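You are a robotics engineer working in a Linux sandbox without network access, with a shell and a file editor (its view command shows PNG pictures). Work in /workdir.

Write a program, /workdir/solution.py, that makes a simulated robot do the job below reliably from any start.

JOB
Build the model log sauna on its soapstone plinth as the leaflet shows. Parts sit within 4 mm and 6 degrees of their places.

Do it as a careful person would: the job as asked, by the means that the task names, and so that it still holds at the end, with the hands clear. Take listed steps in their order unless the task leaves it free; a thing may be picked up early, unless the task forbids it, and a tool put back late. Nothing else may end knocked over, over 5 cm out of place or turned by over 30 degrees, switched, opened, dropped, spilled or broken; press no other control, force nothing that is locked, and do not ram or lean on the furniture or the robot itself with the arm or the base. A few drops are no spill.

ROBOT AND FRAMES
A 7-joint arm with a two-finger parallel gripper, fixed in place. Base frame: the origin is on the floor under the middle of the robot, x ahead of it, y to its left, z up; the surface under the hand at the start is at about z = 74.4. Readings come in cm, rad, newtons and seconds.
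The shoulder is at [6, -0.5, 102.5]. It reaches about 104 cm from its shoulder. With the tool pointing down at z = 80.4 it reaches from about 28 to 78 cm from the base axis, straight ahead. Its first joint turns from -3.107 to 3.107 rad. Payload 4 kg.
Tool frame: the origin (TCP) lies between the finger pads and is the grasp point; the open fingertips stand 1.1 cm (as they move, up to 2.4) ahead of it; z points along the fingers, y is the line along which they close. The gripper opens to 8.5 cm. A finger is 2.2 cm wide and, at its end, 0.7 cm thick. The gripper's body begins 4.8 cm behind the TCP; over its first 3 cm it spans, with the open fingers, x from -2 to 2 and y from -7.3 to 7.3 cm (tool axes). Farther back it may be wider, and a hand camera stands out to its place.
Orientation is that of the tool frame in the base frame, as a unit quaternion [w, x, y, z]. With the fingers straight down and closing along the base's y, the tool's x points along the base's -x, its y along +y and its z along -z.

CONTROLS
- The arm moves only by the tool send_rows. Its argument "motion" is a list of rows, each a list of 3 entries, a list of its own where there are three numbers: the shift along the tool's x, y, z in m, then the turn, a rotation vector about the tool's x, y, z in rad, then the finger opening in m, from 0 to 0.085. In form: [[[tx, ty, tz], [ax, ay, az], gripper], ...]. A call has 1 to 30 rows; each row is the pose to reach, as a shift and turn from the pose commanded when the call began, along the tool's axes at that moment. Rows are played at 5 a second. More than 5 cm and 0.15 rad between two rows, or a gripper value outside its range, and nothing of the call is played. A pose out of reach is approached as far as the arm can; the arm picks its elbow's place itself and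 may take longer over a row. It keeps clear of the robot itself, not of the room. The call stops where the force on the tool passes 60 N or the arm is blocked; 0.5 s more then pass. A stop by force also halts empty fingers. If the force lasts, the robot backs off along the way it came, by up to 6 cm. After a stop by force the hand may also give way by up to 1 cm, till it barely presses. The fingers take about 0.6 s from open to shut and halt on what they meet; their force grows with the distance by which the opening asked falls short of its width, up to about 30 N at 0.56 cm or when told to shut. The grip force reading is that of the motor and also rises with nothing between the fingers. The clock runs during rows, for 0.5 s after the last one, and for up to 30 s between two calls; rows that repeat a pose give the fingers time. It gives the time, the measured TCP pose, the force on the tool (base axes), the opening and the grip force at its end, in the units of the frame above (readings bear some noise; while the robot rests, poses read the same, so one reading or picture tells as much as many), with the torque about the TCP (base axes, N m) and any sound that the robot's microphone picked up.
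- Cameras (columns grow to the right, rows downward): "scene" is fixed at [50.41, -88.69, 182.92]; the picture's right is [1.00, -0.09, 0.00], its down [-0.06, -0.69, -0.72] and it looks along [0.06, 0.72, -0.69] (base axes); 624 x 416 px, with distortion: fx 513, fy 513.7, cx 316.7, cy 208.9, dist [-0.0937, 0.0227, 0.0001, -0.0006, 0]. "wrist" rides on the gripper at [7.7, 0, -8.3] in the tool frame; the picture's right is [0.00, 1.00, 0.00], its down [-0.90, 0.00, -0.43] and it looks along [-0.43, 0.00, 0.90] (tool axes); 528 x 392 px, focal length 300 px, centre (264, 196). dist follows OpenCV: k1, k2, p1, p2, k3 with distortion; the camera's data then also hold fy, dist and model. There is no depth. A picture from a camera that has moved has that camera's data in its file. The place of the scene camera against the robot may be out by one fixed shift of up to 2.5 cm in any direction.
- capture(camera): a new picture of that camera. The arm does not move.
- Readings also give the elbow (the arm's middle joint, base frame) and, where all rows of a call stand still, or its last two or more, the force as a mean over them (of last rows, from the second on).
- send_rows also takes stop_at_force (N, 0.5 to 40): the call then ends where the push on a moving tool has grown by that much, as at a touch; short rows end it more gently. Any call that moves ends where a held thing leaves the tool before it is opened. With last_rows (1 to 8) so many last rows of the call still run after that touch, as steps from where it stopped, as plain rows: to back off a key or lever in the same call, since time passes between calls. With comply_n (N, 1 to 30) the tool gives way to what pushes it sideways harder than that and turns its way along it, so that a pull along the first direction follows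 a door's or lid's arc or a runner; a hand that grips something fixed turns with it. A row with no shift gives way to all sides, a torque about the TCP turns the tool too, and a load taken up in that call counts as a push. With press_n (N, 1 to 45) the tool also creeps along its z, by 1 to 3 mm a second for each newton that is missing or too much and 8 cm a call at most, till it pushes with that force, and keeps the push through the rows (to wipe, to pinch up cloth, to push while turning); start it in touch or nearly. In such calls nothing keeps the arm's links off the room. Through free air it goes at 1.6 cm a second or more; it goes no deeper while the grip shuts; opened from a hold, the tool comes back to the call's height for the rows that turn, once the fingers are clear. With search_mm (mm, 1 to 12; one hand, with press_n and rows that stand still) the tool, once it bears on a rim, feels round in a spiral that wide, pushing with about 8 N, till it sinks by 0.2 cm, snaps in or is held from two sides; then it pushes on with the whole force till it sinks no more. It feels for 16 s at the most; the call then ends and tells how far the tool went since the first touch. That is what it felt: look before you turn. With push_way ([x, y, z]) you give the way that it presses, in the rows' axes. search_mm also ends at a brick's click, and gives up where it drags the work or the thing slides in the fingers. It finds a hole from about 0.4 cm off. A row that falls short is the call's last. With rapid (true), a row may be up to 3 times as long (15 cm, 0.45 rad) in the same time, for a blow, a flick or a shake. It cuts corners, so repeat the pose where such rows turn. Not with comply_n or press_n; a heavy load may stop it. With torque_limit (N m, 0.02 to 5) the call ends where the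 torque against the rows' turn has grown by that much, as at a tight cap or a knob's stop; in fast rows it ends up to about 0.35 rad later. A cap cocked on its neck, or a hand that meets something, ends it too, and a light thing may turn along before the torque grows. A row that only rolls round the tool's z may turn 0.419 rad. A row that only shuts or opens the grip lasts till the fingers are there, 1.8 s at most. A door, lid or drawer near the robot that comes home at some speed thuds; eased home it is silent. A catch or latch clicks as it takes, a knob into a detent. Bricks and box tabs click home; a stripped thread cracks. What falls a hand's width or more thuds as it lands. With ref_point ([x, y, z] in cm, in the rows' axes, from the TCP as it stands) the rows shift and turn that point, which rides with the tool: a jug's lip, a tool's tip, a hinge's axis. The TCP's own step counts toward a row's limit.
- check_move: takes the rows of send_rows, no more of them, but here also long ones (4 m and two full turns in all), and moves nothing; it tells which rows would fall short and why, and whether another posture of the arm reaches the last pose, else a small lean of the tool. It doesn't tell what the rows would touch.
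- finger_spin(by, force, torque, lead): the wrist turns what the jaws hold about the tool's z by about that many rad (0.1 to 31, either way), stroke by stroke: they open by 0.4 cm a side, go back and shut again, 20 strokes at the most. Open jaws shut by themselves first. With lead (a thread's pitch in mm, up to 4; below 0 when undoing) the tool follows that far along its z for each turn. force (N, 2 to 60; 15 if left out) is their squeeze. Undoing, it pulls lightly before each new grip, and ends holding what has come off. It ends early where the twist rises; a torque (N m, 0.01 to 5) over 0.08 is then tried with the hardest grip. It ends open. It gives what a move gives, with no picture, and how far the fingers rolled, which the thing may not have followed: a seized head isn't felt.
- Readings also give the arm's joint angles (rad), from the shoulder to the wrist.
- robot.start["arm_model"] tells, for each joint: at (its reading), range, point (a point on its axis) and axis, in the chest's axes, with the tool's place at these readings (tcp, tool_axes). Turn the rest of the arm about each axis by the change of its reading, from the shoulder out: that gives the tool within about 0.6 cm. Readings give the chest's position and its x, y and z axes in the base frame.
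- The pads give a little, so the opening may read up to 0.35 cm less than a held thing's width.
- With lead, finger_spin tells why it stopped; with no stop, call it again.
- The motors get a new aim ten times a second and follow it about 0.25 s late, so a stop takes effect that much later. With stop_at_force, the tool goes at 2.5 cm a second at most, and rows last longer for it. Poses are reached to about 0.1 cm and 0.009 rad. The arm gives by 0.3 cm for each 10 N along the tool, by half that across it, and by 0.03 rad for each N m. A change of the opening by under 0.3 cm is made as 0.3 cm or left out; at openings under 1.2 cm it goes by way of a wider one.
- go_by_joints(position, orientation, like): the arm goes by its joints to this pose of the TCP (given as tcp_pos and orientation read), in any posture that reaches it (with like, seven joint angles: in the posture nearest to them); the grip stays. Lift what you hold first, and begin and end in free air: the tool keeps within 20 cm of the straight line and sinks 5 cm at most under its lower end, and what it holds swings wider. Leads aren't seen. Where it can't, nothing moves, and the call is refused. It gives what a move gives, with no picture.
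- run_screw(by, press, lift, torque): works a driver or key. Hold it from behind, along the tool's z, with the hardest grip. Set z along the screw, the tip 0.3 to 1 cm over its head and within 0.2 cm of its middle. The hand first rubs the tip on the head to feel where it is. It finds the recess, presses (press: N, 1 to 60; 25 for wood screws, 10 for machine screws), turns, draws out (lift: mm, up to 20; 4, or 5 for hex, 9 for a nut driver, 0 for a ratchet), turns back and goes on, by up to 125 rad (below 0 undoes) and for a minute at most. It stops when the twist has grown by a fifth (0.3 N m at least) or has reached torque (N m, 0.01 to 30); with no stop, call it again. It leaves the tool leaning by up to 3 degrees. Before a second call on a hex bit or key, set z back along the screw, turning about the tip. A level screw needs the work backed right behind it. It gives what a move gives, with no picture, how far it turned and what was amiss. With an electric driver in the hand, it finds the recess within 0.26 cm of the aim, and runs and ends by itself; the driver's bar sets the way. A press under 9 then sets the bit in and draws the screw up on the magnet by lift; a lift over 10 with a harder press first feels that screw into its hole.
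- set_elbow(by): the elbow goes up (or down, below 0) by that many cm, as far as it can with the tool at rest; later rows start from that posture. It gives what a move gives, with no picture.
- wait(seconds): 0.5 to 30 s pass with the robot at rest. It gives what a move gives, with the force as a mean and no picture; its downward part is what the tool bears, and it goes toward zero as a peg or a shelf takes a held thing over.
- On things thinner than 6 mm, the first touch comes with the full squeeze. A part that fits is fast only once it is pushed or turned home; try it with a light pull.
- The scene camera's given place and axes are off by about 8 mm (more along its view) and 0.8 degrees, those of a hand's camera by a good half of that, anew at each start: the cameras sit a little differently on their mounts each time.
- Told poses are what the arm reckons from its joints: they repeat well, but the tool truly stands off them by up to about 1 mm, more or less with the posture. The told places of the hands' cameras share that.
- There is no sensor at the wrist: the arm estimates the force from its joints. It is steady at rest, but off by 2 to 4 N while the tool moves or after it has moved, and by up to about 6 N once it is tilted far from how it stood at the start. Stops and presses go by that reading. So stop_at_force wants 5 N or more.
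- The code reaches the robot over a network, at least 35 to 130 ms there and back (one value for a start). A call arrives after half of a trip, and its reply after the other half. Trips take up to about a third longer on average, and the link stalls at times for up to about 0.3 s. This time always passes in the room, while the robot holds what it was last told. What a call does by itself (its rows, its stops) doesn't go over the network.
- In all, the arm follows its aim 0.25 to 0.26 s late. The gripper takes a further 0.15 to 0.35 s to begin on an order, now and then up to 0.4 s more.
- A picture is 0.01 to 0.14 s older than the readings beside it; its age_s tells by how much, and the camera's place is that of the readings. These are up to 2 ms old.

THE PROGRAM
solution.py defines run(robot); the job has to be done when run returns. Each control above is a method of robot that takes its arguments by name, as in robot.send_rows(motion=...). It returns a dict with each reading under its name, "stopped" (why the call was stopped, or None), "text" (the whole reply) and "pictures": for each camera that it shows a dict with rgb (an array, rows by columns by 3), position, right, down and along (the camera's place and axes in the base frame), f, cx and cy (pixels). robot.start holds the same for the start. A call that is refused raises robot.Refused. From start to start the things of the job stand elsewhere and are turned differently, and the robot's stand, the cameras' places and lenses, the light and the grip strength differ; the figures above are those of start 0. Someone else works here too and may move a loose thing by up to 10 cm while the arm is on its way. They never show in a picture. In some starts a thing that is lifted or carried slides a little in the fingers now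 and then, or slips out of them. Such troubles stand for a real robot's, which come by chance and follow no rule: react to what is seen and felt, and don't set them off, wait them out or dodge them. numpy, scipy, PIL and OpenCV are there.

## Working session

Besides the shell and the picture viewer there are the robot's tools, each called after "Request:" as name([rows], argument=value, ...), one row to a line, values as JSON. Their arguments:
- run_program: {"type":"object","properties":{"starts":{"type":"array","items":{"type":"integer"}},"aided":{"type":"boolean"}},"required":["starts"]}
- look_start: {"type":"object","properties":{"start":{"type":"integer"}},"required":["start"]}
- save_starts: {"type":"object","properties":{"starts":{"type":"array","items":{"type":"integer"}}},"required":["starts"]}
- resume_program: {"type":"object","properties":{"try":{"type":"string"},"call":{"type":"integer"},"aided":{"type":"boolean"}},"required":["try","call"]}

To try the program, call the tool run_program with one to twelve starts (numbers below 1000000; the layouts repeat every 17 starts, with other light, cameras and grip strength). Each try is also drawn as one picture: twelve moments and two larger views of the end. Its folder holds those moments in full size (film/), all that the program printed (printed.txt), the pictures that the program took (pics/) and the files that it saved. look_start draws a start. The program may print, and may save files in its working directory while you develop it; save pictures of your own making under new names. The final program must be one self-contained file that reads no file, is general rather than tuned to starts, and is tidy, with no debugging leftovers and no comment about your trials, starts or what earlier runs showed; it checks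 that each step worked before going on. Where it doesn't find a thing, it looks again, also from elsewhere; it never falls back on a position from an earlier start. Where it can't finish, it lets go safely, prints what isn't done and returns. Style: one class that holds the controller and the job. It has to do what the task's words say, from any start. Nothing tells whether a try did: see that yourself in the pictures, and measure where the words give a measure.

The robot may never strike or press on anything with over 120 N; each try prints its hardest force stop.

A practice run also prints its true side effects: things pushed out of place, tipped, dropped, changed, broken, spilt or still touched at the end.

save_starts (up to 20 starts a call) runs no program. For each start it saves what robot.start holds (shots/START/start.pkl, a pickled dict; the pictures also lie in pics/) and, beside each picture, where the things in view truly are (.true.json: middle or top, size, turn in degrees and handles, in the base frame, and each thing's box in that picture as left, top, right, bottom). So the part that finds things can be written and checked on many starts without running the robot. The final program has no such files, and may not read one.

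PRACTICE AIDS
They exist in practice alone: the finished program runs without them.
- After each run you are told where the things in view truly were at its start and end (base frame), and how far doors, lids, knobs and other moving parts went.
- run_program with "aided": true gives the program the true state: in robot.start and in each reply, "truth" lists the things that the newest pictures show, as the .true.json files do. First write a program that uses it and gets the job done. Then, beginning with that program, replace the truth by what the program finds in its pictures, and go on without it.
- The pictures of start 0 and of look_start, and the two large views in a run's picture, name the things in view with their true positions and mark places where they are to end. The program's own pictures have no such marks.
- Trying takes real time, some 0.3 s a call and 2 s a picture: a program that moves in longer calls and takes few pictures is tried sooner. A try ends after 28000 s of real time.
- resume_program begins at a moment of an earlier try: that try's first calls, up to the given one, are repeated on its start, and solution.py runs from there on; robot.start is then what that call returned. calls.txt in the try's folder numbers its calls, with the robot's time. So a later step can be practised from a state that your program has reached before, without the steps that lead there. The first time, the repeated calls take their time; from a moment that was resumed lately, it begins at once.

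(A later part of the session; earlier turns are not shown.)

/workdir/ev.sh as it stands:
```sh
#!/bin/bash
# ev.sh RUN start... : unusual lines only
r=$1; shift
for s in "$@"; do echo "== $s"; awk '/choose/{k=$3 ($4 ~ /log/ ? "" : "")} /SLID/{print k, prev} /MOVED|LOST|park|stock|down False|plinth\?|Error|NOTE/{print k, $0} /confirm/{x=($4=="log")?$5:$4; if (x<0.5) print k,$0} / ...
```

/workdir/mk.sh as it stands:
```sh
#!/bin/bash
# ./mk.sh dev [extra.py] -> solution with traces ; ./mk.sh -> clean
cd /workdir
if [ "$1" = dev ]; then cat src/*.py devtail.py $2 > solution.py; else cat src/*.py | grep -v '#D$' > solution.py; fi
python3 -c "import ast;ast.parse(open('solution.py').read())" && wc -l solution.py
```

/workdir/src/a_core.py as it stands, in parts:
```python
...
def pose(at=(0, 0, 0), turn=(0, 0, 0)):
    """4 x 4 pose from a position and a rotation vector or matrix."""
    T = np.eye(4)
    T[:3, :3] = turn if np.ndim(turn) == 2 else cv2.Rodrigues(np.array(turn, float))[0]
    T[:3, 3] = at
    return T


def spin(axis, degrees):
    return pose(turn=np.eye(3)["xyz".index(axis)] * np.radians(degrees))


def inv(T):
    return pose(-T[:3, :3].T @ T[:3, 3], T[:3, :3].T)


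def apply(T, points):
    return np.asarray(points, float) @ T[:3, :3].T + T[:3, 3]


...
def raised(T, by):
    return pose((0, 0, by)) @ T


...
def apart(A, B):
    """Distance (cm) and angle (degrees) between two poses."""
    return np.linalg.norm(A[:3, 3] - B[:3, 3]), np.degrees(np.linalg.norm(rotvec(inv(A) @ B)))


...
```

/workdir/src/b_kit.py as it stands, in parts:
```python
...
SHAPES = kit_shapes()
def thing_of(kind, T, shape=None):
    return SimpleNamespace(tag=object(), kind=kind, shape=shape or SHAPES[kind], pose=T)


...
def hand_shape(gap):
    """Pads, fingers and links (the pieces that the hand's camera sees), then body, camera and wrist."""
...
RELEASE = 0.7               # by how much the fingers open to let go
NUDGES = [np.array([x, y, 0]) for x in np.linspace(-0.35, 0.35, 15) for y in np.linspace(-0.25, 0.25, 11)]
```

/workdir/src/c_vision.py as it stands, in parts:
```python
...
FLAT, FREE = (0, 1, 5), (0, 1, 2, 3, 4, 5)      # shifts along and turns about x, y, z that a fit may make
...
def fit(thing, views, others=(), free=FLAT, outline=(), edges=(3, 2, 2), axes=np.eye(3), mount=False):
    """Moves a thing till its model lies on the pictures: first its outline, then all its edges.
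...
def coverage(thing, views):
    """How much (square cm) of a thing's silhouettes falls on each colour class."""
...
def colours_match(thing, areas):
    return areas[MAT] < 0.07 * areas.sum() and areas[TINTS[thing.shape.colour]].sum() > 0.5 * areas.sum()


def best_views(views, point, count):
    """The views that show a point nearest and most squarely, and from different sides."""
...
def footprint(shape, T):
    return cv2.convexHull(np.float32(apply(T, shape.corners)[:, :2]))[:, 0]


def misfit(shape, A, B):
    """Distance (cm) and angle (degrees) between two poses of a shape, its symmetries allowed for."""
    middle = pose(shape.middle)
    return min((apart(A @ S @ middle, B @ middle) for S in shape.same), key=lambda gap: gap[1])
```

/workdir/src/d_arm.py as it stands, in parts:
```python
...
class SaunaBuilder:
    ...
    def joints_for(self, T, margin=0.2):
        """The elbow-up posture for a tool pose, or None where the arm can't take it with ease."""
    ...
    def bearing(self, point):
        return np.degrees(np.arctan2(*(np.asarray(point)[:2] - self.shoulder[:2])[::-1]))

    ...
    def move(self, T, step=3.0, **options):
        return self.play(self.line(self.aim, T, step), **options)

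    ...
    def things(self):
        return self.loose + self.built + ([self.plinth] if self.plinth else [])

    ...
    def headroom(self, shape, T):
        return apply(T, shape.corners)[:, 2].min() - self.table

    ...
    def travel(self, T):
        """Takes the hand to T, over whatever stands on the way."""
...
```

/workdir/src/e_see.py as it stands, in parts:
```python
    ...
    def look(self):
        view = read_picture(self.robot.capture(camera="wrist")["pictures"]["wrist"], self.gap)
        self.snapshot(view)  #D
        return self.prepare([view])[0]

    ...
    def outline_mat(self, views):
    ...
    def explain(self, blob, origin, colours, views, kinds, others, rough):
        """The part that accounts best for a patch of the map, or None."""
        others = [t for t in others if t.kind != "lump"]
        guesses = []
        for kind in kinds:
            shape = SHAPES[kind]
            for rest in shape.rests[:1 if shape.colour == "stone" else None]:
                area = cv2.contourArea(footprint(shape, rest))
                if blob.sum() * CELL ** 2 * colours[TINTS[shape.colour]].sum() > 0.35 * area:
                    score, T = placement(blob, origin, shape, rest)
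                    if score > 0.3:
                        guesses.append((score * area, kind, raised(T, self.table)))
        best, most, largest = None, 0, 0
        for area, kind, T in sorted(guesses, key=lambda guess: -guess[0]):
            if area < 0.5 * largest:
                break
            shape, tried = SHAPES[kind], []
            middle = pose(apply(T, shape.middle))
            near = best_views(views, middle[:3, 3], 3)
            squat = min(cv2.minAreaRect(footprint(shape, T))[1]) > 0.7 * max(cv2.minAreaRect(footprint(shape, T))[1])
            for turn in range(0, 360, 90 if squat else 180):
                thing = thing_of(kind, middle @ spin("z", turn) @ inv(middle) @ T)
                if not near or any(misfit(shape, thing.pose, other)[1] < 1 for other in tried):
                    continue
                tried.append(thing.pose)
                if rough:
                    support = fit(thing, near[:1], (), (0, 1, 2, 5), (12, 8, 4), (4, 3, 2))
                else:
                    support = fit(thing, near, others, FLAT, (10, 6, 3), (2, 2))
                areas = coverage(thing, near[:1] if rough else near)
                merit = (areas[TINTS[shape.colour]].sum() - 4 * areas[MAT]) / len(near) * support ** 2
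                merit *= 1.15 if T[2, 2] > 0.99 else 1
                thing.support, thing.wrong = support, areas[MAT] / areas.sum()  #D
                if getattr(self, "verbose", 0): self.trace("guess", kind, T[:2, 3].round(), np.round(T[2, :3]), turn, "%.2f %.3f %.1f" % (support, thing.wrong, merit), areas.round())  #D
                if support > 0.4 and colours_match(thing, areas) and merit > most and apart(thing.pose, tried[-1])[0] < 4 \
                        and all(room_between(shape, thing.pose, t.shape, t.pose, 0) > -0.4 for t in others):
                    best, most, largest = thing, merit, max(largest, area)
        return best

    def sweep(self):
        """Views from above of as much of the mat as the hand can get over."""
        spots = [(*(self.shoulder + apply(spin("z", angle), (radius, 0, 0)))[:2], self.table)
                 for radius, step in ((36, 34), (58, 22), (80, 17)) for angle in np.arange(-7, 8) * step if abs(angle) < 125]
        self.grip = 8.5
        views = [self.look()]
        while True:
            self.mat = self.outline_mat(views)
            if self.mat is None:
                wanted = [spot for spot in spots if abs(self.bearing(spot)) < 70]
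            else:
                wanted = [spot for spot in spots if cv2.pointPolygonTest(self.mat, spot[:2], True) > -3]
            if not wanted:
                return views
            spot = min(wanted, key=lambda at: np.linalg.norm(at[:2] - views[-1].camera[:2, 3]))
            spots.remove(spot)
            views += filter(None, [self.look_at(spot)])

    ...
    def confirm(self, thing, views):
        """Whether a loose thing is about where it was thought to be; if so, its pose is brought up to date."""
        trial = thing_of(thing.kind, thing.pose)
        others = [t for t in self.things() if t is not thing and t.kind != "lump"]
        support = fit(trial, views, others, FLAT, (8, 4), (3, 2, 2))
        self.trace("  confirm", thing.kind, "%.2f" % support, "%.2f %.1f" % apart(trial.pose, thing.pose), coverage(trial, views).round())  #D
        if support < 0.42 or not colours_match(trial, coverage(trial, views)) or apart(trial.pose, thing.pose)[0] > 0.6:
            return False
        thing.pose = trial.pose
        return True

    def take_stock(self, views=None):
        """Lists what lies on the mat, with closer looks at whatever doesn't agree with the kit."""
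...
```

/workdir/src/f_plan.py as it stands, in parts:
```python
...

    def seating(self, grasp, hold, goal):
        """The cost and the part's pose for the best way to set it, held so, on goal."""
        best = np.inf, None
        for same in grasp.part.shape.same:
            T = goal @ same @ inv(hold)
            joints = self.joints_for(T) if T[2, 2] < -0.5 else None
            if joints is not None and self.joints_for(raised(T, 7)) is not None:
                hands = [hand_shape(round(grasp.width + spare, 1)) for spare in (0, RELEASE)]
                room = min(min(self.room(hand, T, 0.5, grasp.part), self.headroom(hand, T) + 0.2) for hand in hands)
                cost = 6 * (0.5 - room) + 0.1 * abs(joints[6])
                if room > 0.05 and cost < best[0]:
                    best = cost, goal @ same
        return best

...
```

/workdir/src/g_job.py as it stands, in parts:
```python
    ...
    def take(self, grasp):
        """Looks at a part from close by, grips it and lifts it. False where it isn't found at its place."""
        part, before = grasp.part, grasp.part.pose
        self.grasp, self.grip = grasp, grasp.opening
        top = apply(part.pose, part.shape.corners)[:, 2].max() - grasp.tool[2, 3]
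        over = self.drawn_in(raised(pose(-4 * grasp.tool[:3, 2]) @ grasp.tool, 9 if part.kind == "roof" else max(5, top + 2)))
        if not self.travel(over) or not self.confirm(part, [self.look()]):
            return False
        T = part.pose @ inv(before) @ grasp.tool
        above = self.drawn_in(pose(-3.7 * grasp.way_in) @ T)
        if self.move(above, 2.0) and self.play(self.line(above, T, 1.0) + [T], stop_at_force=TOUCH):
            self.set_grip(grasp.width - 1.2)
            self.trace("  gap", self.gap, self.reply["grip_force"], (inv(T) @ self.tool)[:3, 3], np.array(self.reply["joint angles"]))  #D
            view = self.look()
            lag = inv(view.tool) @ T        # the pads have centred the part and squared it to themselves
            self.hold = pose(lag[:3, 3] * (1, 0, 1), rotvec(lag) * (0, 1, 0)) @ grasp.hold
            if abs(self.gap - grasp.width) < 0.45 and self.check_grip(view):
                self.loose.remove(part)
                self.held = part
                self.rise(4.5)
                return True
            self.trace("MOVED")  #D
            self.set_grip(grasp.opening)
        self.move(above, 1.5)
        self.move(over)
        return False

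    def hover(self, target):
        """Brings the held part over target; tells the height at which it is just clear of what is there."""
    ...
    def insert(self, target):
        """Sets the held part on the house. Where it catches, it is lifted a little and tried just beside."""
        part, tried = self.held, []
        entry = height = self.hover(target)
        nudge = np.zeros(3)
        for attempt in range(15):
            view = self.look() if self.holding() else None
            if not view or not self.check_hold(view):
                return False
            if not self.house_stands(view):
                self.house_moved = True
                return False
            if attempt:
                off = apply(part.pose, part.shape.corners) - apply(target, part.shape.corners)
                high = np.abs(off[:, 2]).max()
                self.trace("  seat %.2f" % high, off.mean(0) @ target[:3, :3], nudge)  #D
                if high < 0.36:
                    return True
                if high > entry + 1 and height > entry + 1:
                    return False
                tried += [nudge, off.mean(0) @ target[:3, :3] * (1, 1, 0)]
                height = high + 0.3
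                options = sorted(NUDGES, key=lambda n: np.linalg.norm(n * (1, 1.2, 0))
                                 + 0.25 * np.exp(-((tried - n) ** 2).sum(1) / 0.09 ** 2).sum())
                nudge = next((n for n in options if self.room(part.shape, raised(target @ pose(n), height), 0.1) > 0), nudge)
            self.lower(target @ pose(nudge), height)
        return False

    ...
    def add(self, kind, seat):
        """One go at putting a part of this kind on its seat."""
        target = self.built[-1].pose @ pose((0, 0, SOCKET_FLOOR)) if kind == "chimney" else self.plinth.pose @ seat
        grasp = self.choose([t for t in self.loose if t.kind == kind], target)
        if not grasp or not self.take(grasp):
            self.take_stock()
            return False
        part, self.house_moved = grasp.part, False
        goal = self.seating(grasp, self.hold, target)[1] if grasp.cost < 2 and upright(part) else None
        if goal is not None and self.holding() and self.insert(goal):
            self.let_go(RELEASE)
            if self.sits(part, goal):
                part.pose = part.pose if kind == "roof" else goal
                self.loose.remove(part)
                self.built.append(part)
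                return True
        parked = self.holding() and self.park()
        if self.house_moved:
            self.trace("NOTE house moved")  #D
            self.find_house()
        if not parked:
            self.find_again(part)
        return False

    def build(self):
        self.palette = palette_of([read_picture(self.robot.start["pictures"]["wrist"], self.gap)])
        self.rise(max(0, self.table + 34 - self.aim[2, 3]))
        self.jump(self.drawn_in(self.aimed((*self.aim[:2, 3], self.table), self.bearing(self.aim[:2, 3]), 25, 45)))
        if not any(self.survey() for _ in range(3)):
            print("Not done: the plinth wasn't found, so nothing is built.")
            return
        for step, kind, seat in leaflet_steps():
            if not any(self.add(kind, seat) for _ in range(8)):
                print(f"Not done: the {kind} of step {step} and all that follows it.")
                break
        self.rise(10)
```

View /workdir/v/m.png

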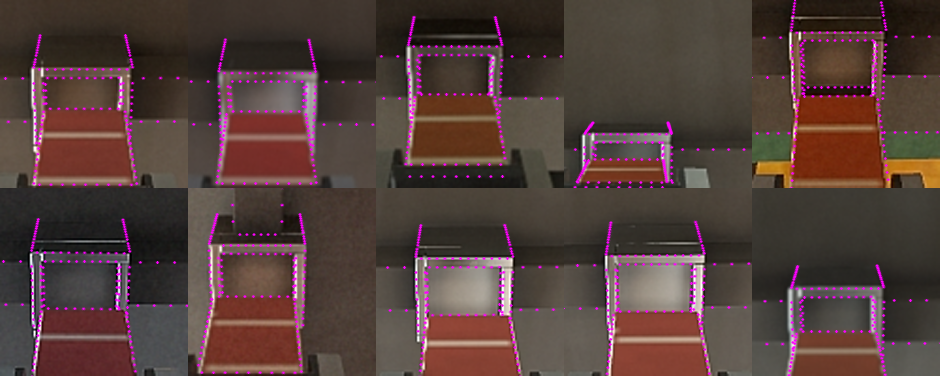

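```bash
cd /workdir && python3 - <<'E'
import re
def sub(f,a,b):
    s=open(f).read();assert s.count(a)==1,(f,a,s.count(a));open(f,'w').write(s.replace(a,b))
sub('src/e_see.py','''            self.mat = self.outline_mat(views)
            if self.mat is None:
                wanted = [spot for spot in spots if abs(self.bearing(spot)) < 70]
            else:
                wanted = [spot for spot in spots if cv2.pointPolygonTest(self.mat, spot[:2], True) > -3]
''','''            if not self.plinth:
                self.mat = self.outline_mat(views)
            if self.mat is None:
                wanted = [spot for spot in spots if abs(self.bearing(spot)) < 70]
            else:
                beyond = 3 if len(views) > 3 else 20
                wanted = [spot for spot in spots if cv2.pointPolygonTest(self.mat, spot[:2], True) > -beyond]
''')
sub('src/e_see.py','''        """Whether a loose thing is about where it was thought to be; if so, its pose is brought up to date."""
        trial = thing_of(thing.kind, thing.pose)
        others = [t for t in self.things() if t is not thing and t.kind != "lump"]
        support = fit(trial, views, others, FLAT, (8, 4), (3, 2, 2))
        self.trace("  confirm", thing.kind, "%.2f" % support, "%.2f %.1f" % apart(trial.pose, thing.pose), coverage(trial, views).round())  #D
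        if support < 0.42 or not colours_match(trial, coverage(trial, views)) or apart(trial.pose, thing.pose)[0] > 0.6:
            return False
''','''        """Whether a loose thing is about where it was thought to be, either way round; its pose is brought up to date."""
        others = [t for t in self.things() if t is not thing and t.kind != "lump"]
        trial, support = None, -1
        for guess in headings(thing, 180):
            found = fit(guess, views, others, FLAT, (8, 4), (3, 2, 2))
            if found > support + 0.03:
                trial, support = guess, found
        off = misfit(thing.shape, trial.pose, thing.pose)[0]
        self.trace("  confirm", thing.kind, "%.2f" % support, "%.2f %.1f" % misfit(thing.shape, trial.pose, thing.pose), coverage(trial, views).round())  #D
        if support < 0.42 or not colours_match(trial, coverage(trial, views)) or off > 0.6:
            return False
''')
sub('src/e_see.py','''            shape, tried = SHAPES[kind], []
            middle = pose(apply(T, shape.middle))
            near = best_views(views, middle[:3, 3], 3)
            squat = min(cv2.minAreaRect(footprint(shape, T))[1]) > 0.7 * max(cv2.minAreaRect(footprint(shape, T))[1])
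            for turn in range(0, 360, 90 if squat else 180):
                thing = thing_of(kind, middle @ spin("z", turn) @ inv(middle) @ T)
                if not near or any(misfit(shape, thing.pose, other)[1] < 1 for other in tried):
                    continue
                tried.append(thing.pose)
''','''            shape = SHAPES[kind]
            near = best_views(views, apply(T, shape.middle), 3)
            sides = cv2.minAreaRect(footprint(shape, T))[1]
            for thing in headings(thing_of(kind, T), 90 if min(sides) > 0.7 * max(sides) else 180) if near else []:
                guess = thing.pose
''')
sub('src/e_see.py','apart(thing.pose, tried[-1])[0] < 4','apart(thing.pose, guess)[0] < 4')
open('src/c_vision.py','a').write('''

def headings(thing, step):
    """Copies of a thing, turned about its middle in steps of so many degrees; none looks like another."""
    middle, copies = pose(apply(thing.pose, thing.shape.middle)), []
    for turn in range(0, 360, step):
        T = middle @ spin("z", turn) @ inv(middle) @ thing.pose
        if all(misfit(thing.shape, T, other.pose)[1] > 1 for other in copies):
            copies.append(thing_of(thing.kind, T))
    return copies
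''')
sub('src/b_kit.py','''NUDGES = [np.array([x, y, 0]) for x in np.linspace(-0.35, 0.35, 15) for y in np.linspace(-0.25, 0.25, 11)]
''','''NUDGES = np.array(list(itertools.product(np.linspace(-0.36, 0.36, 19), np.linspace(-0.28, 0.28, 15), [0])))


def nudges(caught):
    """Sideways shifts for a part that has caught at these offsets, the likeliest to let it drop in first."""
    def within_play(offsets):
        return np.exp(-(np.abs(NUDGES - np.array(offsets)[:, None]).max(2) / 0.095) ** 4)

    belief = np.exp(-np.linalg.norm(NUDGES / (0.11, 0.08, 1), axis=1)) * (1 - 0.9 * within_play(caught)).prod(0)
    return NUDGES[np.argsort(-within_play(NUDGES) @ belief)]
''')
sub('src/g_job.py','''                tried += [nudge, off.mean(0) @ target[:3, :3] * (1, 1, 0)]
                height = high + 0.3
                options = sorted(NUDGES, key=lambda n: np.linalg.norm(n * (1, 1.2, 0))
                                 + 0.25 * np.exp(-((tried - n) ** 2).sum(1) / 0.09 ** 2).sum())
                nudge = next((n for n in options if self.room(part.shape, raised(target @ pose(n), height), 0.1) > 0), nudge)
''','''                caught.append(off.mean(0) @ target[:3, :3] * (1, 1, 0))
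                height = high + 0.3
                nudge = next((n for n in nudges(caught) if self.room(part.shape, raised(target @ pose(n), height), 0.1) > 0), nudge)
            if self.hand_room(self.grasp, target @ inv(self.hold)) < -0.1:
                self.trace("NOTE no room")  #D
                return False
''')
sub('src/g_job.py','part, tried = self.held, []','part, caught = self.held, []')
sub('src/f_plan.py','''            T = goal @ same @ inv(hold)
            joints = self.joints_for(T) if T[2, 2] < -0.5 else None
            if joints is not None and self.joints_for(raised(T, 7)) is not None:
                hands = [hand_shape(round(grasp.width + spare, 1)) for spare in (0, RELEASE)]
                room = min(min(self.room(hand, T, 0.5, grasp.part), self.headroom(hand, T) + 0.2) for hand in hands)
                cost = 6 * (0.5 - room) + 0.1 * abs(joints[6])
''','''            T = goal @ same @ inv(hold)
            joints = self.joints_for(T) if T[2, 2] < -0.5 else None
            if joints is not None and self.joints_for(raised(T, 7)) is not None:
                room = self.hand_room(grasp, T)
                cost = 6 * (0.5 - room) + 0.1 * abs(joints[6])
''')
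sub('src/f_plan.py','''    def seating(self''','''    def hand_room(self, grasp, T):
        """The room that the hand has at T, shut and opened to let go; below 0 it has none or can't get there."""
        if self.joints_for(T, 0.05) is None:
            return -1
        hands = [hand_shape(round(grasp.width + spare, 1)) for spare in (0, RELEASE)]
        return min(min(self.room(hand, T, 0.5, grasp.part), self.headroom(hand, T) + 0.2) for hand in hands)

    def seating(self''')
sub('src/g_job.py','''        if not self.travel(over) or not self.confirm(part, [self.look()]):
            return False
''','''        if not self.travel(over) or not self.confirm(part, [self.look()]):
            self.take_stock()
            return False
        if apart(part.pose, before)[1] > 90:
            self.trace("NOTE other way round")  #D
            return False
''')
sub('src/g_job.py','''        self.move(over)
        return False
''','''        self.move(over)
        self.take_stock()
        return False
''')
sub('src/g_job.py','''        if not grasp or not self.take(grasp):
            self.take_stock()
            return False
''','''        if not grasp:
            self.take_stock()
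        if not grasp or not self.take(grasp):
            return False
''')
sub('src/g_job.py','for _ in range(8)):','for _ in range(12)):')
E
./mk.sh dev
```

```text
1381 solution.py
```

Request:
run_program(starts=[103,119,120,122,123,124,125,128,132,134,135,136], aided=true)

```text
start 103: the program ran to its end; ended at 959 s after 503 calls; force stops 0; side effects: none; picture: runs/013_start103/film.png
truly, at the start (base frame, cm): soapstone plinth middle [52.6, 31.8, 74.7], turned -136.0 degrees; short log middle [9.5, 55.8, 74.6], turned -44.0 degrees; short log middle [35.6, 36.6, 74.6], turned 37.0 degrees; short log middle [14.2, 59.2, 74.6], turned -46.0 degrees; short log middle [23.5, 41.0, 74.6], turned -27.0 degrees; short log middle [19.7, 60.4, 74.6], turned -49.0 degrees; short log middle [30.3, 45.5, 74.6], turned -51.0 degrees; long log middle [26.2, 60.6, 74.6], turned -56.0 degrees; long log middle [35.2, 59.0, 74.6], turned -47.0 degrees; long log middle [42.1, 62.0, 74.6], turned -52.0 degrees; long log middle [52.1, 81.7, 74.6], turned -15.0 degrees; stub log middle [39.5, 20.1, 74.6], turned 56.0 degrees; stub log middle [45.6, 47.4, 74.6], turned 106.0 degrees; stub log middle [53.6, 54.0, 74.6], turned -140.0 degrees; stub log middle [55.5, 50.4, 74.6], turned 44.0 degrees; log gable middle [59.1, 12.7, 76.3], turned -47.0 degrees
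truly, at the end (base frame, cm): soapstone plinth middle [52.6, 31.8, 74.7], turned -136.0 degrees; short log middle [47.9, 26.9, 78.6], turned -46.0 degrees; short log middle [47.9, 26.9, 76.0], turned -46.0 degrees; short log middle [57.6, 36.4, 76.0], turned 134.0 degrees; short log middle [57.6, 36.4, 78.6], turned 134.0 degrees; short log middle [47.9, 26.9, 81.2], turned 135.0 degrees; long log middle [55.9, 28.4, 79.9], turned -135.0 degrees; long log middle [55.9, 28.5, 77.3], turned 45.0 degrees; long log middle [49.6, 34.9, 82.5], turned 45.0 degrees; stub log middle [45.4, 30.8, 77.3], turned -136.0 degrees; stub log middle [45.4, 30.7, 79.9], turned -135.0 degrees; dark model roof middle [52.7, 31.7, 87.4], turned -136.0 degrees; model chimney middle [52.7, 31.7, 92.6], turned -46.0 degrees
built 20 calls 503 real 943 cpu 66 lost 0

start 119: the program ran to its end; ended at 889 s after 480 calls; force stops 0; side effects: none; picture: runs/013_start119/film.png
truly, at the start (base frame, cm): soapstone plinth middle [55.6, 7.4, 75.7], turned -51.0 degrees; short log middle [21.9, 27.5, 75.6], turned -43.0 degrees; short log middle [33.1, 15.6, 75.6], turned -53.0 degrees; short log middle [23.3, 31.6, 75.6], turned -41.0 degrees; short log middle [40.1, 20.8, 75.6], turned -34.0 degrees; short log middle [30.2, 33.1, 75.6], turned -50.0 degrees; short log middle [62.0, 34.6, 75.6], turned -51.0 degrees; long log middle [35.3, 36.6, 75.6], turned -48.0 degrees; long log middle [35.4, 42.2, 75.6], turned -44.0 degrees; long log middle [41.2, 42.4, 75.6], turned -39.0 degrees; long log middle [42.6, 47.5, 75.6], turned -42.0 degrees; stub log middle [59.1, 30.4, 75.6], turned -34.0 degrees; stub log middle [47.2, 59.6, 75.6], turned -138.0 degrees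; stub log middle [55.7, 50.0, 75.6], turned -14.0 degrees; stub log middle [66.8, 22.1, 75.6], turned 33.0 degrees; log gable middle [93.1, -23.2, 77.3], turned -108.0 degrees
truly, at the end (base frame, cm): soapstone plinth middle [55.6, 7.4, 75.7], turned -51.0 degrees; short log middle [51.5, 12.9, 82.2], turned 39.0 degrees; short log middle [60.0, 2.3, 77.1], turned -141.0 degrees; short log middle [51.5, 13.0, 79.6], turned 38.0 degrees; short log middle [59.9, 2.3, 79.6], turned -141.0 degrees; short log middle [51.5, 13.0, 77.1], turned -141.0 degrees; long log middle [59.2, 10.4, 83.5], turned -51.0 degrees; long log middle [52.2, 4.8, 83.5], turned -51.0 degrees; long log middle [59.2, 10.4, 80.9], turned -51.0 degrees; long log middle [59.3, 10.4, 78.3], turned 129.0 degrees; stub log middle [48.5, 9.4, 78.3], turned 128.0 degrees; stub log middle [48.5, 9.5, 80.9], turned 129.0 degrees; log gable middle [51.4, 12.9, 86.5], turned -142.0 degrees; red model door middle [52.2, 4.9, 79.0], turned -52.0 degrees; dark model roof middle [55.7, 7.6, 88.4], turned 129.0 degrees; model chimney middle [55.7, 7.5, 93.6], turned 129.0 degrees
built 20 calls 480 real 914 cpu 72 lost 0

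start 120: the program ran to its end; ended at 942 s after 500 calls; force stops 0; side effects: none; picture: runs/013_start120/film.png
truly, at the start (base frame, cm): soapstone plinth middle [52.6, 31.8, 74.7], turned -136.0 degrees; short log middle [9.5, 55.8, 74.6], turned -44.0 degrees; short log middle [35.6, 36.6, 74.6], turned 37.0 degrees; short log middle [14.2, 59.2, 74.6], turned -46.0 degrees; short log middle [23.5, 41.0, 74.6], turned -27.0 degrees; short log middle [19.7, 60.4, 74.6], turned -49.0 degrees; short log middle [30.3, 45.5, 74.6], turned -51.0 degrees; long log middle [26.2, 60.6, 74.6], turned -56.0 degrees; long log middle [35.2, 59.0, 74.6], turned -47.0 degrees; long log middle [42.1, 62.0, 74.6], turned -52.0 degrees; long log middle [52.1, 81.7, 74.6], turned -15.0 degrees; stub log middle [39.5, 20.1, 74.6], turned 56.0 degrees; stub log middle [45.6, 47.4, 74.6], turned 106.0 degrees; stub log middle [53.6, 54.0, 74.6], turned -140.0 degrees; stub log middle [55.5, 50.4, 74.6], turned 44.0 degrees; log gable middle [59.1, 12.7, 76.3], turned -47.0 degrees
truly, at the end (base frame, cm): soapstone plinth middle [52.6, 31.8, 74.7], turned -136.0 degrees; short log middle [47.8, 26.9, 78.6], turned -45.0 degrees; short log middle [47.9, 26.9, 76.0], turned 135.0 degrees; short log middle [57.6, 36.5, 76.0], turned -46.0 degrees; short log middle [47.9, 26.9, 81.2], turned 135.0 degrees; short log middle [57.6, 36.5, 78.6], turned 135.0 degrees; long log middle [55.9, 28.5, 79.9], turned 45.0 degrees; long log middle [55.9, 28.5, 77.3], turned 45.0 degrees; long log middle [49.6, 34.9, 82.5], turned 45.0 degrees; stub log middle [45.3, 30.8, 77.3], turned -135.0 degrees; stub log middle [45.4, 30.8, 79.9], turned -136.0 degrees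; dark model roof middle [52.7, 31.7, 87.4], turned -136.0 degrees; model chimney middle [52.7, 31.6, 92.6], turned -46.0 degrees
built 20 calls 500 real 919 cpu 56 lost 0

start 122: the program ran to its end; ended at 733 s after 412 calls; force stops 0; side effects: none; picture: runs/013_start122/film.png
truly, at the start (base frame, cm): soapstone plinth middle [49.8, 34.3, 75.3], turned -42.0 degrees; short log middle [11.0, 49.9, 75.3], turned -53.0 degrees; short log middle [24.9, 35.5, 75.3], turned -16.0 degrees; short log middle [12.7, 56.5, 75.3], turned -42.0 degrees; short log middle [26.6, 43.3, 75.3], turned -47.0 degrees; short log middle [14.3, 60.4, 75.3], turned -45.0 degrees; short log middle [39.6, 50.3, 75.3], turned -4.0 degrees; long log middle [22.7, 60.2, 75.3], turned -37.0 degrees; long log middle [26.0, 63.4, 75.3], turned -43.0 degrees; long log middle [33.7, 80.1, 75.3], turned -34.0 degrees; long log middle [35.6, 66.3, 75.3], turned -42.0 degrees; stub log middle [51.0, 53.6, 75.3], turned -13.0 degrees; stub log middle [36.8, 28.9, 75.3], turned -51.0 degrees; stub log middle [26.2, 68.4, 75.3], turned -39.0 degrees; stub log middle [65.0, 42.5, 75.3], turned -86.0 degrees; log gable middle [71.1, -1.2, 76.9], turned -18.0 degrees
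truly, at the end (base frame, cm): soapstone plinth middle [49.8, 34.3, 75.3], turned -42.0 degrees; short log middle [55.1, 29.9, 79.3], turned -132.0 degrees; short log middle [45.0, 39.1, 79.3], turned 47.0 degrees; short log middle [55.1, 29.9, 81.8], turned 47.0 degrees; short log middle [55.1, 29.8, 76.7], turned -132.0 degrees; short log middle [45.0, 39.1, 81.8], turned -132.0 degrees; short log middle [45.0, 39.1, 76.7], turned 47.0 degrees; long log middle [53.1, 37.8, 80.5], turned -43.0 degrees; long log middle [53.1, 37.8, 83.1], turned -42.0 degrees; long log middle [47.0, 31.2, 83.1], turned 137.0 degrees; long log middle [53.0, 37.8, 78.0], turned 138.0 degrees; stub log middle [51.4, 27.2, 78.0], turned -42.0 degrees; stub log middle [51.4, 27.1, 80.5], turned -42.0 degrees; stub log middle [42.6, 35.2, 78.0], turned 138.0 degrees; log gable middle [55.1, 29.9, 86.1], turned -132.0 degrees; red model door middle [47.0, 31.2, 78.6], turned -43.0 degrees
built 20 calls 412 real 749 cpu 47 lost 0

start 123: the program ran to its end; ended at 705 s after 396 calls; force stops 0; side effects: none; picture: runs/013_start123/film.png
truly, at the start (base frame, cm): soapstone plinth middle [52.5, 20.8, 75.2], turned -50.0 degrees; short log middle [11.1, 47.5, 75.1], turned 127.0 degrees; short log middle [39.4, 16.6, 75.1], turned -57.0 degrees; short log middle [18.0, 53.1, 75.1], turned -64.0 degrees; short log middle [28.1, 27.7, 75.1], turned -34.0 degrees; short log middle [36.2, 49.9, 75.1], turned 137.0 degrees; short log middle [24.8, 38.5, 75.1], turned -135.0 degrees; long log middle [31.0, 46.5, 75.1], turned -49.0 degrees; long log middle [47.4, 61.1, 75.1], turned 132.0 degrees; long log middle [37.6, 55.3, 75.1], turned -52.0 degrees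; long log middle [39.3, 61.2, 75.1], turned -52.0 degrees; stub log middle [74.0, 26.9, 75.1], turned 93.0 degrees; stub log middle [39.2, 34.2, 75.1], turned -51.0 degrees; stub log middle [57.6, 35.7, 75.1], turned -77.0 degrees; stub log middle [62.3, 41.4, 75.1], turned -31.0 degrees; log gable middle [62.8, 2.3, 76.8], turned -13.0 degrees
truly, at the end (base frame, cm): soapstone plinth middle [52.5, 20.8, 75.2], turned -50.0 degrees; short log middle [48.4, 26.3, 79.1], turned -141.0 degrees; short log middle [48.4, 26.3, 81.7], turned 40.0 degrees; short log middle [48.3, 26.3, 76.5], turned 40.0 degrees; short log middle [57.1, 15.7, 79.1], turned 40.0 degrees; short log middle [57.1, 15.8, 81.7], turned 40.0 degrees; short log middle [57.0, 15.8, 76.5], turned -140.0 degrees; long log middle [56.2, 23.9, 77.8], turned 130.0 degrees; long log middle [49.2, 18.1, 83.0], turned 130.0 degrees; long log middle [56.2, 23.8, 83.0], turned 130.0 degrees; long log middle [56.2, 23.9, 80.4], turned -51.0 degrees; stub log middle [53.0, 13.6, 80.4], turned -50.0 degrees; stub log middle [53.0, 13.6, 77.8], turned -50.0 degrees; stub log middle [45.4, 22.7, 77.8], turned 129.0 degrees; stub log middle [45.5, 22.7, 80.4], turned 129.0 degrees; log gable middle [57.0, 15.8, 85.9], turned 40.0 degrees
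built 20 calls 396 real 736 cpu 41 lost 0

start 124: the program ran to its end; ended at 985 s after 541 calls; force stops 0; side effects: none; picture: runs/013_start124/film.png
truly, at the start (base frame, cm): soapstone plinth middle [47.5, 34.0, 76.3], turned -45.0 degrees; short log middle [9.4, 53.0, 76.2], turned -46.0 degrees; short log middle [21.5, 40.4, 76.2], turned -69.0 degrees; short log middle [14.6, 56.0, 76.2], turned -57.0 degrees; short log middle [26.7, 44.7, 76.2], turned -47.0 degrees; short log middle [19.0, 59.5, 76.2], turned -49.0 degrees; short log middle [30.5, 46.7, 76.2], turned -44.0 degrees; long log middle [27.3, 58.1, 76.2], turned -54.0 degrees; long log middle [34.6, 57.0, 76.2], turned -47.0 degrees; long log middle [43.4, 66.3, 76.2], turned 45.0 degrees; long log middle [34.7, 79.2, 76.2], turned -63.0 degrees; stub log middle [32.3, 68.1, 76.2], turned 156.0 degrees; stub log middle [51.7, 51.6, 76.2], turned 38.0 degrees; stub log middle [63.2, 39.8, 76.2], turned 136.0 degrees; stub log middle [49.7, 59.4, 76.2], turned -56.0 degrees; log gable middle [50.9, 15.7, 77.9], turned 40.0 degrees
truly, at the end (base frame, cm): soapstone plinth middle [47.5, 34.0, 76.3], turned -45.0 degrees; short log middle [52.4, 29.4, 80.2], turned -135.0 degrees; short log middle [52.4, 29.4, 77.7], turned -135.0 degrees; short log middle [42.8, 39.1, 80.2], turned -135.0 degrees; short log middle [42.8, 39.1, 77.7], turned 45.0 degrees; short log middle [42.8, 39.1, 82.8], turned 45.0 degrees; long log middle [50.8, 37.4, 81.5], turned 135.0 degrees; long log middle [50.8, 37.4, 78.9], turned 135.0 degrees; long log middle [50.8, 37.4, 84.1], turned 135.0 degrees; long log middle [44.4, 31.0, 84.1], turned -45.0 degrees; stub log middle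 [40.2, 35.2, 81.5], turned 135.0 degrees; stub log middle [40.3, 35.2, 78.9], turned 135.0 degrees; red model door middle [44.4, 31.1, 79.6], turned 135.0 degrees; dark model roof middle [47.6, 34.2, 89.0], turned 135.0 degrees; model chimney middle [47.6, 34.2, 94.3], turned 45.0 degrees
built 20 calls 541 real 998 cpu 90 lost 2

start 125: the program ran to its end; ended at 851 s after 466 calls; force stops 0; side effects: none; picture: runs/013_start125/film.png
truly, at the start (base frame, cm): soapstone plinth middle [46.4, 34.4, 76.3], turned 43.0 degrees; short log middle [-1.6, 56.2, 76.2], turned 162.0 degrees; short log middle [14.0, 40.2, 76.2], turned -48.0 degrees; short log middle [9.0, 57.0, 76.2], turned -38.0 degrees; short log middle [19.4, 45.2, 76.2], turned -43.0 degrees; short log middle [11.6, 61.8, 76.2], turned 139.0 degrees; short log middle [26.3, 51.1, 76.2], turned -49.0 degrees; long log middle [24.5, 61.1, 76.2], turned 129.0 degrees; long log middle [44.6, 78.3, 76.2], turned -71.0 degrees; long log middle [24.6, 67.3, 76.2], turned -43.0 degrees; long log middle [30.7, 71.7, 76.2], turned -20.0 degrees; stub log middle [38.0, 50.7, 76.2], turned -116.0 degrees; stub log middle [44.2, 50.0, 76.2], turned 52.0 degrees; stub log middle [29.0, 36.3, 76.2], turned -106.0 degrees; stub log middle [54.3, 52.1, 76.2], turned 124.0 degrees; log gable middle [43.8, 16.8, 77.9], turned -39.0 degrees
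truly, at the end (base frame, cm): soapstone plinth middle [46.4, 34.4, 76.3], turned 43.0 degrees; short log middle [51.2, 39.2, 82.8], turned 133.0 degrees; short log middle [41.3, 29.9, 82.8], turned -47.0 degrees; short log middle [51.2, 39.2, 80.2], turned -46.0 degrees; short log middle [51.2, 39.2, 77.7], turned -47.0 degrees; short log middle [41.3, 29.9, 80.2], turned 133.0 degrees; short log middle [41.3, 29.9, 77.7], turned -46.0 degrees; long log middle [43.2, 37.8, 78.9], turned 43.0 degrees; long log middle [43.2, 37.8, 81.5], turned -137.0 degrees; long log middle [43.2, 37.8, 84.1], turned -137.0 degrees; stub log middle [45.0, 27.2, 78.9], turned -137.0 degrees; stub log middle [53.6, 35.3, 78.9], turned 44.0 degrees; stub log middle [45.0, 27.2, 81.5], turned -136.0 degrees; stub log middle [53.6, 35.4, 81.5], turned 44.0 degrees; red model door middle [49.3, 31.3, 79.6], turned -136.0 degrees; dark model roof middle [46.3, 34.6, 89.0], turned 43.0 degrees
built 20 calls 466 real 845 cpu 59 lost 0

start 128: the program ran to its end; ended at 852 s after 476 calls; force stops 0; side effects: none; picture: runs/013_start128/film.png
truly, at the start (base frame, cm): soapstone plinth middle [50.7, 33.0, 75.9], turned -48.0 degrees; short log middle [6.7, 56.8, 75.8], turned 152.0 degrees; short log middle [29.2, 35.0, 75.8], turned -44.0 degrees; short log middle [13.3, 59.6, 75.8], turned 143.0 degrees; short log middle [29.5, 40.7, 75.8], turned -46.0 degrees; short log middle [16.2, 44.0, 75.8], turned -47.0 degrees; short log middle [31.8, 44.2, 75.8], turned -48.0 degrees; long log middle [28.4, 57.1, 75.8], turned -44.0 degrees; long log middle [28.9, 62.8, 75.8], turned -50.0 degrees; long log middle [26.0, 74.8, 75.8], turned 125.0 degrees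; long log middle [48.4, 69.5, 75.8], turned 115.0 degrees; stub log middle [48.1, 54.7, 75.8], turned 37.0 degrees; stub log middle [47.0, 17.2, 75.8], turned -174.0 degrees; stub log middle [54.0, 53.5, 75.8], turned 60.0 degrees; stub log middle [61.7, 45.6, 75.8], turned -97.0 degrees; log gable middle [68.6, 9.1, 77.5], turned 133.0 degrees
truly, at the end (base frame, cm): soapstone plinth middle [50.7, 33.0, 75.9], turned -48.0 degrees; short log middle [55.5, 28.1, 77.2], turned 42.0 degrees; short log middle [55.5, 28.1, 79.8], turned 42.0 degrees; short log middle [46.4, 38.2, 77.2], turned -138.0 degrees; short log middle [55.5, 28.0, 82.4], turned 42.0 degrees; short log middle [46.4, 38.2, 79.8], turned -138.0 degrees; short log middle [46.4, 38.1, 82.4], turned 41.0 degrees; long log middle [54.3, 36.1, 81.1], turned -48.0 degrees; long log middle [54.3, 36.1, 78.5], turned -48.0 degrees; long log middle [54.3, 36.1, 83.7], turned 132.0 degrees; long log middle [47.6, 30.1, 83.7], turned 132.0 degrees; stub log middle [43.7, 34.5, 81.1], turned 132.0 degrees; stub log middle [51.6, 25.7, 78.5], turned -48.0 degrees; stub log middle [43.7, 34.5, 78.5], turned 131.0 degrees; log gable middle [46.4, 38.2, 86.6], turned -138.0 degrees; red model door middle [47.5, 30.1, 79.2], turned 132.0 degrees
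built 20 calls 476 real 884 cpu 52 lost 0

start 132: the program ran to its end; ended at 864 s after 480 calls; force stops 0; side effects: none; picture: runs/013_start132/film.png
truly, at the start (base frame, cm): soapstone plinth middle [49.1, 28.0, 76.2], turned -50.0 degrees; short log middle [7.4, 56.3, 76.1], turned 120.0 degrees; short log middle [28.2, 46.6, 76.1], turned -47.0 degrees; short log middle [20.7, 69.6, 76.1], turned -148.0 degrees; short log middle [38.9, 17.8, 76.1], turned -47.0 degrees; short log middle [41.4, 71.4, 76.1], turned 141.0 degrees; short log middle [24.8, 37.4, 76.1], turned 97.0 degrees; long log middle [26.3, 56.6, 76.1], turned -45.0 degrees; long log middle [29.6, 59.3, 76.1], turned -50.0 degrees; long log middle [34.2, 63.0, 76.1], turned -55.0 degrees; long log middle [36.2, 67.2, 76.1], turned -52.0 degrees; stub log middle [39.9, 45.0, 76.1], turned -44.0 degrees; stub log middle [43.6, 51.6, 76.1], turned -172.0 degrees; stub log middle [15.3, 54.6, 76.1], turned -54.0 degrees; stub log middle [54.4, 45.7, 76.1], turned 66.0 degrees; log gable middle [58.6, 9.7, 77.8], turned -79.0 degrees
truly, at the end (base frame, cm): soapstone plinth middle [49.1, 28.0, 76.2], turned -50.0 degrees; short log middle [44.8, 33.5, 80.1], turned -140.0 degrees; short log middle [53.6, 23.0, 80.1], turned -140.0 degrees; short log middle [44.8, 33.5, 82.7], turned -140.0 degrees; short log middle [53.6, 23.1, 77.5], turned -140.0 degrees; short log middle [53.6, 23.1, 82.7], turned -140.0 degrees; short log middle [44.8, 33.5, 77.5], turned 40.0 degrees; long log middle [52.6, 31.2, 78.8], turned -50.0 degrees; long log middle [52.6, 31.1, 81.4], turned 130.0 degrees; long log middle [52.7, 31.2, 84.0], turned -50.0 degrees; long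 log middle [45.8, 25.4, 84.0], turned -50.0 degrees; stub log middle [49.6, 20.9, 78.8], turned -50.0 degrees; stub log middle [42.0, 29.9, 78.8], turned 131.0 degrees; stub log middle [41.9, 29.9, 81.4], turned 130.0 degrees; log gable middle [44.8, 33.4, 86.9], turned 40.0 degrees; red model door middle [45.8, 25.4, 79.4], turned 130.0 degrees
built 20 calls 480 real 863 cpu 57 lost 0

start 134: the program ran to its end; ended at 845 s after 451 calls; force stops 0; side effects: none; picture: runs/013_start134/film.png
truly, at the start (base frame, cm): soapstone plinth middle [40.2, 35.6, 75.9], turned -38.0 degrees; short log middle [-3.7, 63.0, 75.8], turned -134.0 degrees; short log middle [16.5, 35.1, 75.8], turned -45.0 degrees; short log middle [0.1, 51.1, 75.8], turned -51.0 degrees; short log middle [15.3, 43.6, 75.8], turned -46.0 degrees; short log middle [4.8, 57.5, 75.8], turned -27.0 degrees; short log middle [22.0, 44.6, 75.8], turned -36.0 degrees; long log middle [25.0, 76.8, 75.8], turned 145.0 degrees; long log middle [21.9, 54.4, 75.8], turned -52.0 degrees; long log middle [21.3, 62.8, 75.8], turned 137.0 degrees; long log middle [20.5, 71.4, 75.8], turned -33.0 degrees; stub log middle [35.3, 21.7, 75.8], turned -27.0 degrees; stub log middle [26.1, 27.5, 75.8], turned -26.0 degrees; stub log middle [50.7, 51.2, 75.8], turned 151.0 degrees; stub log middle [53.7, 30.3, 75.8], turned 53.0 degrees; log gable middle [50.0, 15.9, 77.5], turned 135.0 degrees
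truly, at the end (base frame, cm): soapstone plinth middle [40.2, 35.6, 75.9], turned -38.0 degrees; short log middle [45.7, 31.6, 77.3], turned -128.0 degrees; short log middle [35.0, 40.0, 79.8], turned -128.0 degrees; short log middle [45.7, 31.6, 82.4], turned 52.0 degrees; short log middle [35.0, 40.0, 77.3], turned -128.0 degrees; short log middle [45.7, 31.7, 79.8], turned -128.0 degrees; long log middle [37.5, 32.3, 83.7], turned -38.0 degrees; long log middle [43.1, 39.4, 78.6], turned 142.0 degrees; long log middle [43.1, 39.4, 81.1], turned 142.0 degrees; long log middle [43.1, 39.4, 83.7], turned -38.0 degrees; stub log middle [42.2, 28.7, 78.6], turned -38.0 degrees; stub log middle [42.2, 28.7, 81.1], turned -38.0 degrees; red model door middle [37.6, 32.3, 79.2], turned 142.0 degrees; dark model roof middle [40.4, 35.8, 88.6], turned 142.0 degrees; model chimney middle [40.4, 35.8, 93.9], turned -38.0 degrees
built 20 calls 451 real 819 cpu 49 lost 0

start 135: the program ran to its end; ended at 1222 s after 634 calls; force stops 0; side effects: none; picture: runs/013_start135/film.png
truly, at the start (base frame, cm): soapstone plinth middle [55.3, 27.1, 74.7], turned -45.0 degrees; short log middle [18.0, 41.0, 74.6], turned 154.0 degrees; short log middle [31.1, 29.3, 74.6], turned -49.0 degrees; short log middle [17.0, 50.5, 74.6], turned -37.0 degrees; short log middle [32.8, 33.7, 74.6], turned -44.0 degrees; short log middle [24.0, 49.1, 74.6], turned -44.0 degrees; short log middle [36.3, 35.5, 74.6], turned -47.0 degrees; long log middle [31.1, 48.7, 74.6], turned -39.0 degrees; long log middle [30.6, 57.7, 74.6], turned -49.0 degrees; long log middle [35.8, 59.9, 74.6], turned -41.0 degrees; long log middle [39.6, 73.1, 74.6], turned -74.0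 degrees; stub log middle [30.8, 23.7, 74.6], turned -47.0 degrees; stub log middle [45.0, 40.9, 74.6], turned -73.0 degrees; stub log middle [54.0, 65.7, 74.6], turned 177.0 degrees; stub log middle [49.6, 44.4, 74.6], turned 135.0 degrees; log gable middle [43.0, 19.0, 76.3], turned -42.0 degrees
truly, at the end (base frame, cm): soapstone plinth middle [55.3, 27.1, 74.7], turned -45.0 degrees; short log middle [50.8, 32.0, 76.0], turned -135.0 degrees; short log middle [60.3, 22.4, 78.6], turned 45.0 degrees; short log middle [60.3, 22.4, 76.0], turned 45.0 degrees; short log middle [50.8, 32.1, 81.2], turned -135.0 degrees; short log middle [50.8, 32.1, 78.6], turned 45.0 degrees; short log middle [60.4, 22.4, 81.2], turned 45.0 degrees; long log middle [58.8, 30.4, 82.5], turned 135.0 degrees; long log middle [58.8, 30.4, 79.9], turned 135.0 degrees; long log middle [58.7, 30.4, 77.3], turned 135.0 degrees; long log middle [52.3, 24.1, 82.5], turned -45.0 degrees; stub log middle [48.2, 28.3, 79.9], turned 135.0 degrees; stub log middle [56.5, 19.9, 77.3], turned -45.0 degrees; stub log middle [56.5, 19.9, 79.9], turned -45.0 degrees; stub log middle [48.2, 28.2, 77.3], turned 135.0 degrees; log gable middle [60.4, 22.5, 85.4], turned 45.0 degrees
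built 20 calls 634 real 1126 cpu 125 lost 0

start 136: the program ran to its end; ended at 820 s after 412 calls; force stops 0; side effects: none; picture: runs/013_start136/film.png
truly, at the start (base frame, cm): soapstone plinth middle [55.6, 7.4, 75.7], turned -51.0 degrees; short log middle [21.9, 27.5, 75.6], turned -43.0 degrees; short log middle [33.1, 15.6, 75.6], turned -53.0 degrees; short log middle [23.3, 31.6, 75.6], turned -41.0 degrees; short log middle [40.1, 20.8, 75.6], turned -34.0 degrees; short log middle [30.2, 33.1, 75.6], turned -50.0 degrees; short log middle [62.0, 34.6, 75.6], turned -51.0 degrees; long log middle [35.3, 36.6, 75.6], turned -48.0 degrees; long log middle [35.4, 42.2, 75.6], turned -44.0 degrees; long log middle [41.2, 42.4, 75.6], turned -39.0 degrees; long log middle [42.6, 47.5, 75.6], turned -42.0 degrees; stub log middle [59.1, 30.4, 75.6], turned -34.0 degrees; stub log middle [47.2, 59.6, 75.6], turned -138.0 degrees; stub log middle [55.7, 50.0, 75.6], turned -14.0 degrees; stub log middle [66.8, 22.1, 75.6], turned 33.0 degrees; log gable middle [93.1, -23.2, 77.3], turned -108.0 degrees
truly, at the end (base frame, cm): soapstone plinth middle [55.6, 7.4, 75.7], turned -51.0 degrees; short log middle [21.9, 27.5, 75.6], turned -43.0 degrees; short log middle [33.1, 15.6, 75.6], turned -53.0 degrees; short log middle [23.3, 31.6, 75.6], turned -41.0 degrees; short log middle [51.5, 13.0, 77.1], turned -141.0 degrees; short log middle [30.2, 33.1, 75.6], turned -50.0 degrees; short log middle [60.1, 2.3, 77.1], turned 39.0 degrees; long log middle [35.3, 36.6, 75.6], turned -48.0 degrees; long log middle [35.4, 42.2, 75.6], turned -44.0 degrees; long log middle [41.2, 42.4, 75.6], turned -39.0 degrees; long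 log middle [42.6, 47.5, 75.6], turned -42.0 degrees; stub log middle [59.1, 30.3, 75.6], turned -33.0 degrees; stub log middle [48.6, 9.4, 78.4], turned 129.0 degrees; stub log middle [55.7, 50.0, 75.6], turned -14.0 degrees; stub log middle [66.8, 22.2, 75.6], turned 32.0 degrees; log gable middle [93.1, -23.2, 77.3], turned -108.0 degrees
^^^^^^^^^^^^^^^^^^
  File "solution.py", line 1355, in call
    s.n += 1; out = getattr(s.r, name)(**k)
                    ~~~~~~~~~~~~~~~~~~^^^^^
           ~~~~~~~~~~~~^^
Refused: row 1 steps farther than a row can; nothing moved

built 5 calls 412 real 749 cpu 92 lost 0
```

```bash
cd /workdir; N=14 W=120 ./ev.sh 013 103 119 120 122 123 124 125 128 132 134 | grep -v 'miss {} extra {} \[\]'; N=26 W=120 ./ev.sh 013 135 | grep -v down
```

```text
== 103
long 340 MOVED
long 379 park [39.06 61.69 73.32] [0. 0. 1.]
roof 451 park [74.32 15.2 73.32] [0. 0. 1.]
== 119
 41 stock 20 miss {'stove': 1} extra {'lump': 1} [('lump', ([ 81.23, -26.03, 74.2 ]), ([0., 0., 1.]))]
stove 54 park [75.06 11.43 74.2 ] [0. 0. 1.]
short 108 MOVED
long 218 hold 0.61 [-0. -0.06] 1.0
stub 274 hold 0.65 [0. 0.06] -1.0
gable 403 park [ 70.76 -12.69 74.2 ] [0. 0. 1.]
gable 409 down False [0.06 0.01 0.87] 0.51 [1.1, -0.2, 1.3]
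gable 414 down False [ 0.07 -0. 0.83] 0.41 [0.8, 0.6, 1.4]
gable 419 down False [ 0.08 -0. 0.83] 0.48 [0.9, 1.0, 1.7]
== 120
stove 49 hold 0.40 [ 0. -0.] 1.0
stove 60 placed stove 0.49 0.07 2.3
short 269 MOVED
long 339 MOVED
long 369 stock 14 miss {} extra {'lump': 1} [('lump', ([77.69, 69.43, 73.32]), ([0., 0., 1.]))]
long 378 park [39.04 61.7 73.32] [0. 0. 1.]
gable 437 hold 0.67 [-0.09 0.08] -0.0
roof 449 park [74.33 15.19 73.32] [0. 0. 1.]
== 122
long 310 park [28.89 66.14 74.02] [0. 0. 1.]
== 123
short 91 hold 0.59 [-0. 0.54] -0.0
chimney 383 down False [0.02 0.07 0.93] 0.30 [-0.1, 0.1, 1.4]
chimney 384 seat 0.91 [-0.05 -0.07 0.9 ] [0. 0. 0.]
== 124
short 105 LOST short log [22.15 38.63 82.43] 0.61
short 138 MOVED
short 176 LOST short log [28.05 38.35 83.46] 0.57
stub 230 hold 0.72 [0.03 0.1 ] -1.7
short 284 hold 0.59 [-0. 0.36] 0.0
stub 316 hold 0.56 [0.01 0.18] -3.5
stub 331 park [15.16 57.26 74.99] [0. 0. 1.]
short 402 hold 0.68 [-0. 0.26] -0.2
long 439 park [29.87 65.79 74.99] [0. 0. 1.]
roof 509 hold 0.59 [0. 0.3] -0.0
== 125
stove 48 MOVED
long 328 park [28.89 66.15 74.99] [0. 0. 1.]
long 366 park [37.12 62.7 74.99] [0. 0. 1.]
== 128
long 328 down False [0.05 0.04 0.73] 0.31 [0.3, -0.3, 0.9]
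long 329 seat 0.70 [ 0. -0.08 0.68] [0. 0. 0.]
long 333 down False [0.04 0.03 0.7 ] 0.21 [0.4, 1.0, 1.5]
long 334 seat 0.73 [-0.02 -0.05 0.71] [0. 0.04 0. ]
long 337 down False [ 0.08 -0.04 0.69] 0.38 [0.5, 0.2, 1.6]
long 338 seat 0.70 [-0.06 -0.03 0.68] [0.04 0.08 0. ]
long 340 down False [0.1 0.06 0.69] 0.22 [0.5, -0.7, 0.8]
long 341 seat 0.66 [ 0.1 -0.08 0.66] [0.12 0.04 0. ]
long 345 down False [0.04 0.07 0.71] 0.31 [0.0, 0.8, -0.3]
long 346 seat 0.69 [0.06 0.01 0.69] [0.04 0.12 0. ]
long 348 down False [0.05 0.06 0.69] 0.31 [0.4, 0.5, 0.5]
long 349 seat 0.70 [-0.09 0.02 0.67] [-0.08 0.12 0. ]
== 132
 42 stock 20 miss {'gable': 1} extra {'lump': 1} [('lump', ([58.56, 9.58, 74.69]), ([0., 0., 1.]))]
short 188 hold 0.68 [ 0.06 -0.08] 0.6
short 284 park [29.55 57.35 74.69] [0. 0. 1.]
chimney 415 park [58.58 12.35 74.69] [0. 0. 1.]
chimney 428 NOTE house moved
== 134
stub 121 MOVED
long 351 park [22.94 67.93 74.57] [0. 0. 1.]
roof 422 hold 0.69 [0.06 0.25] -0.5
== 135
 44 stock 21 miss {} extra {} []
stub 225 MOVED
stub 256 stock 14 miss {} extra {} []
stub 262 MOVED
stub 292 stock 14 miss {} extra {} []
stub 298 MOVED
stub 328 stock 14 miss {} extra {} []
stub 334 MOVED
stub 364 stock 14 miss {} extra {} []
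stub 370 MOVED
stub 401 stock 14 miss {} extra {} []
stub 407 MOVED
stub 437 stock 14 miss {} extra {} []
stub 445 park [47.29 56.54 73.37] [0. 0. 1.]
roof 615 placed roof 0.48 0.10 0.3
```

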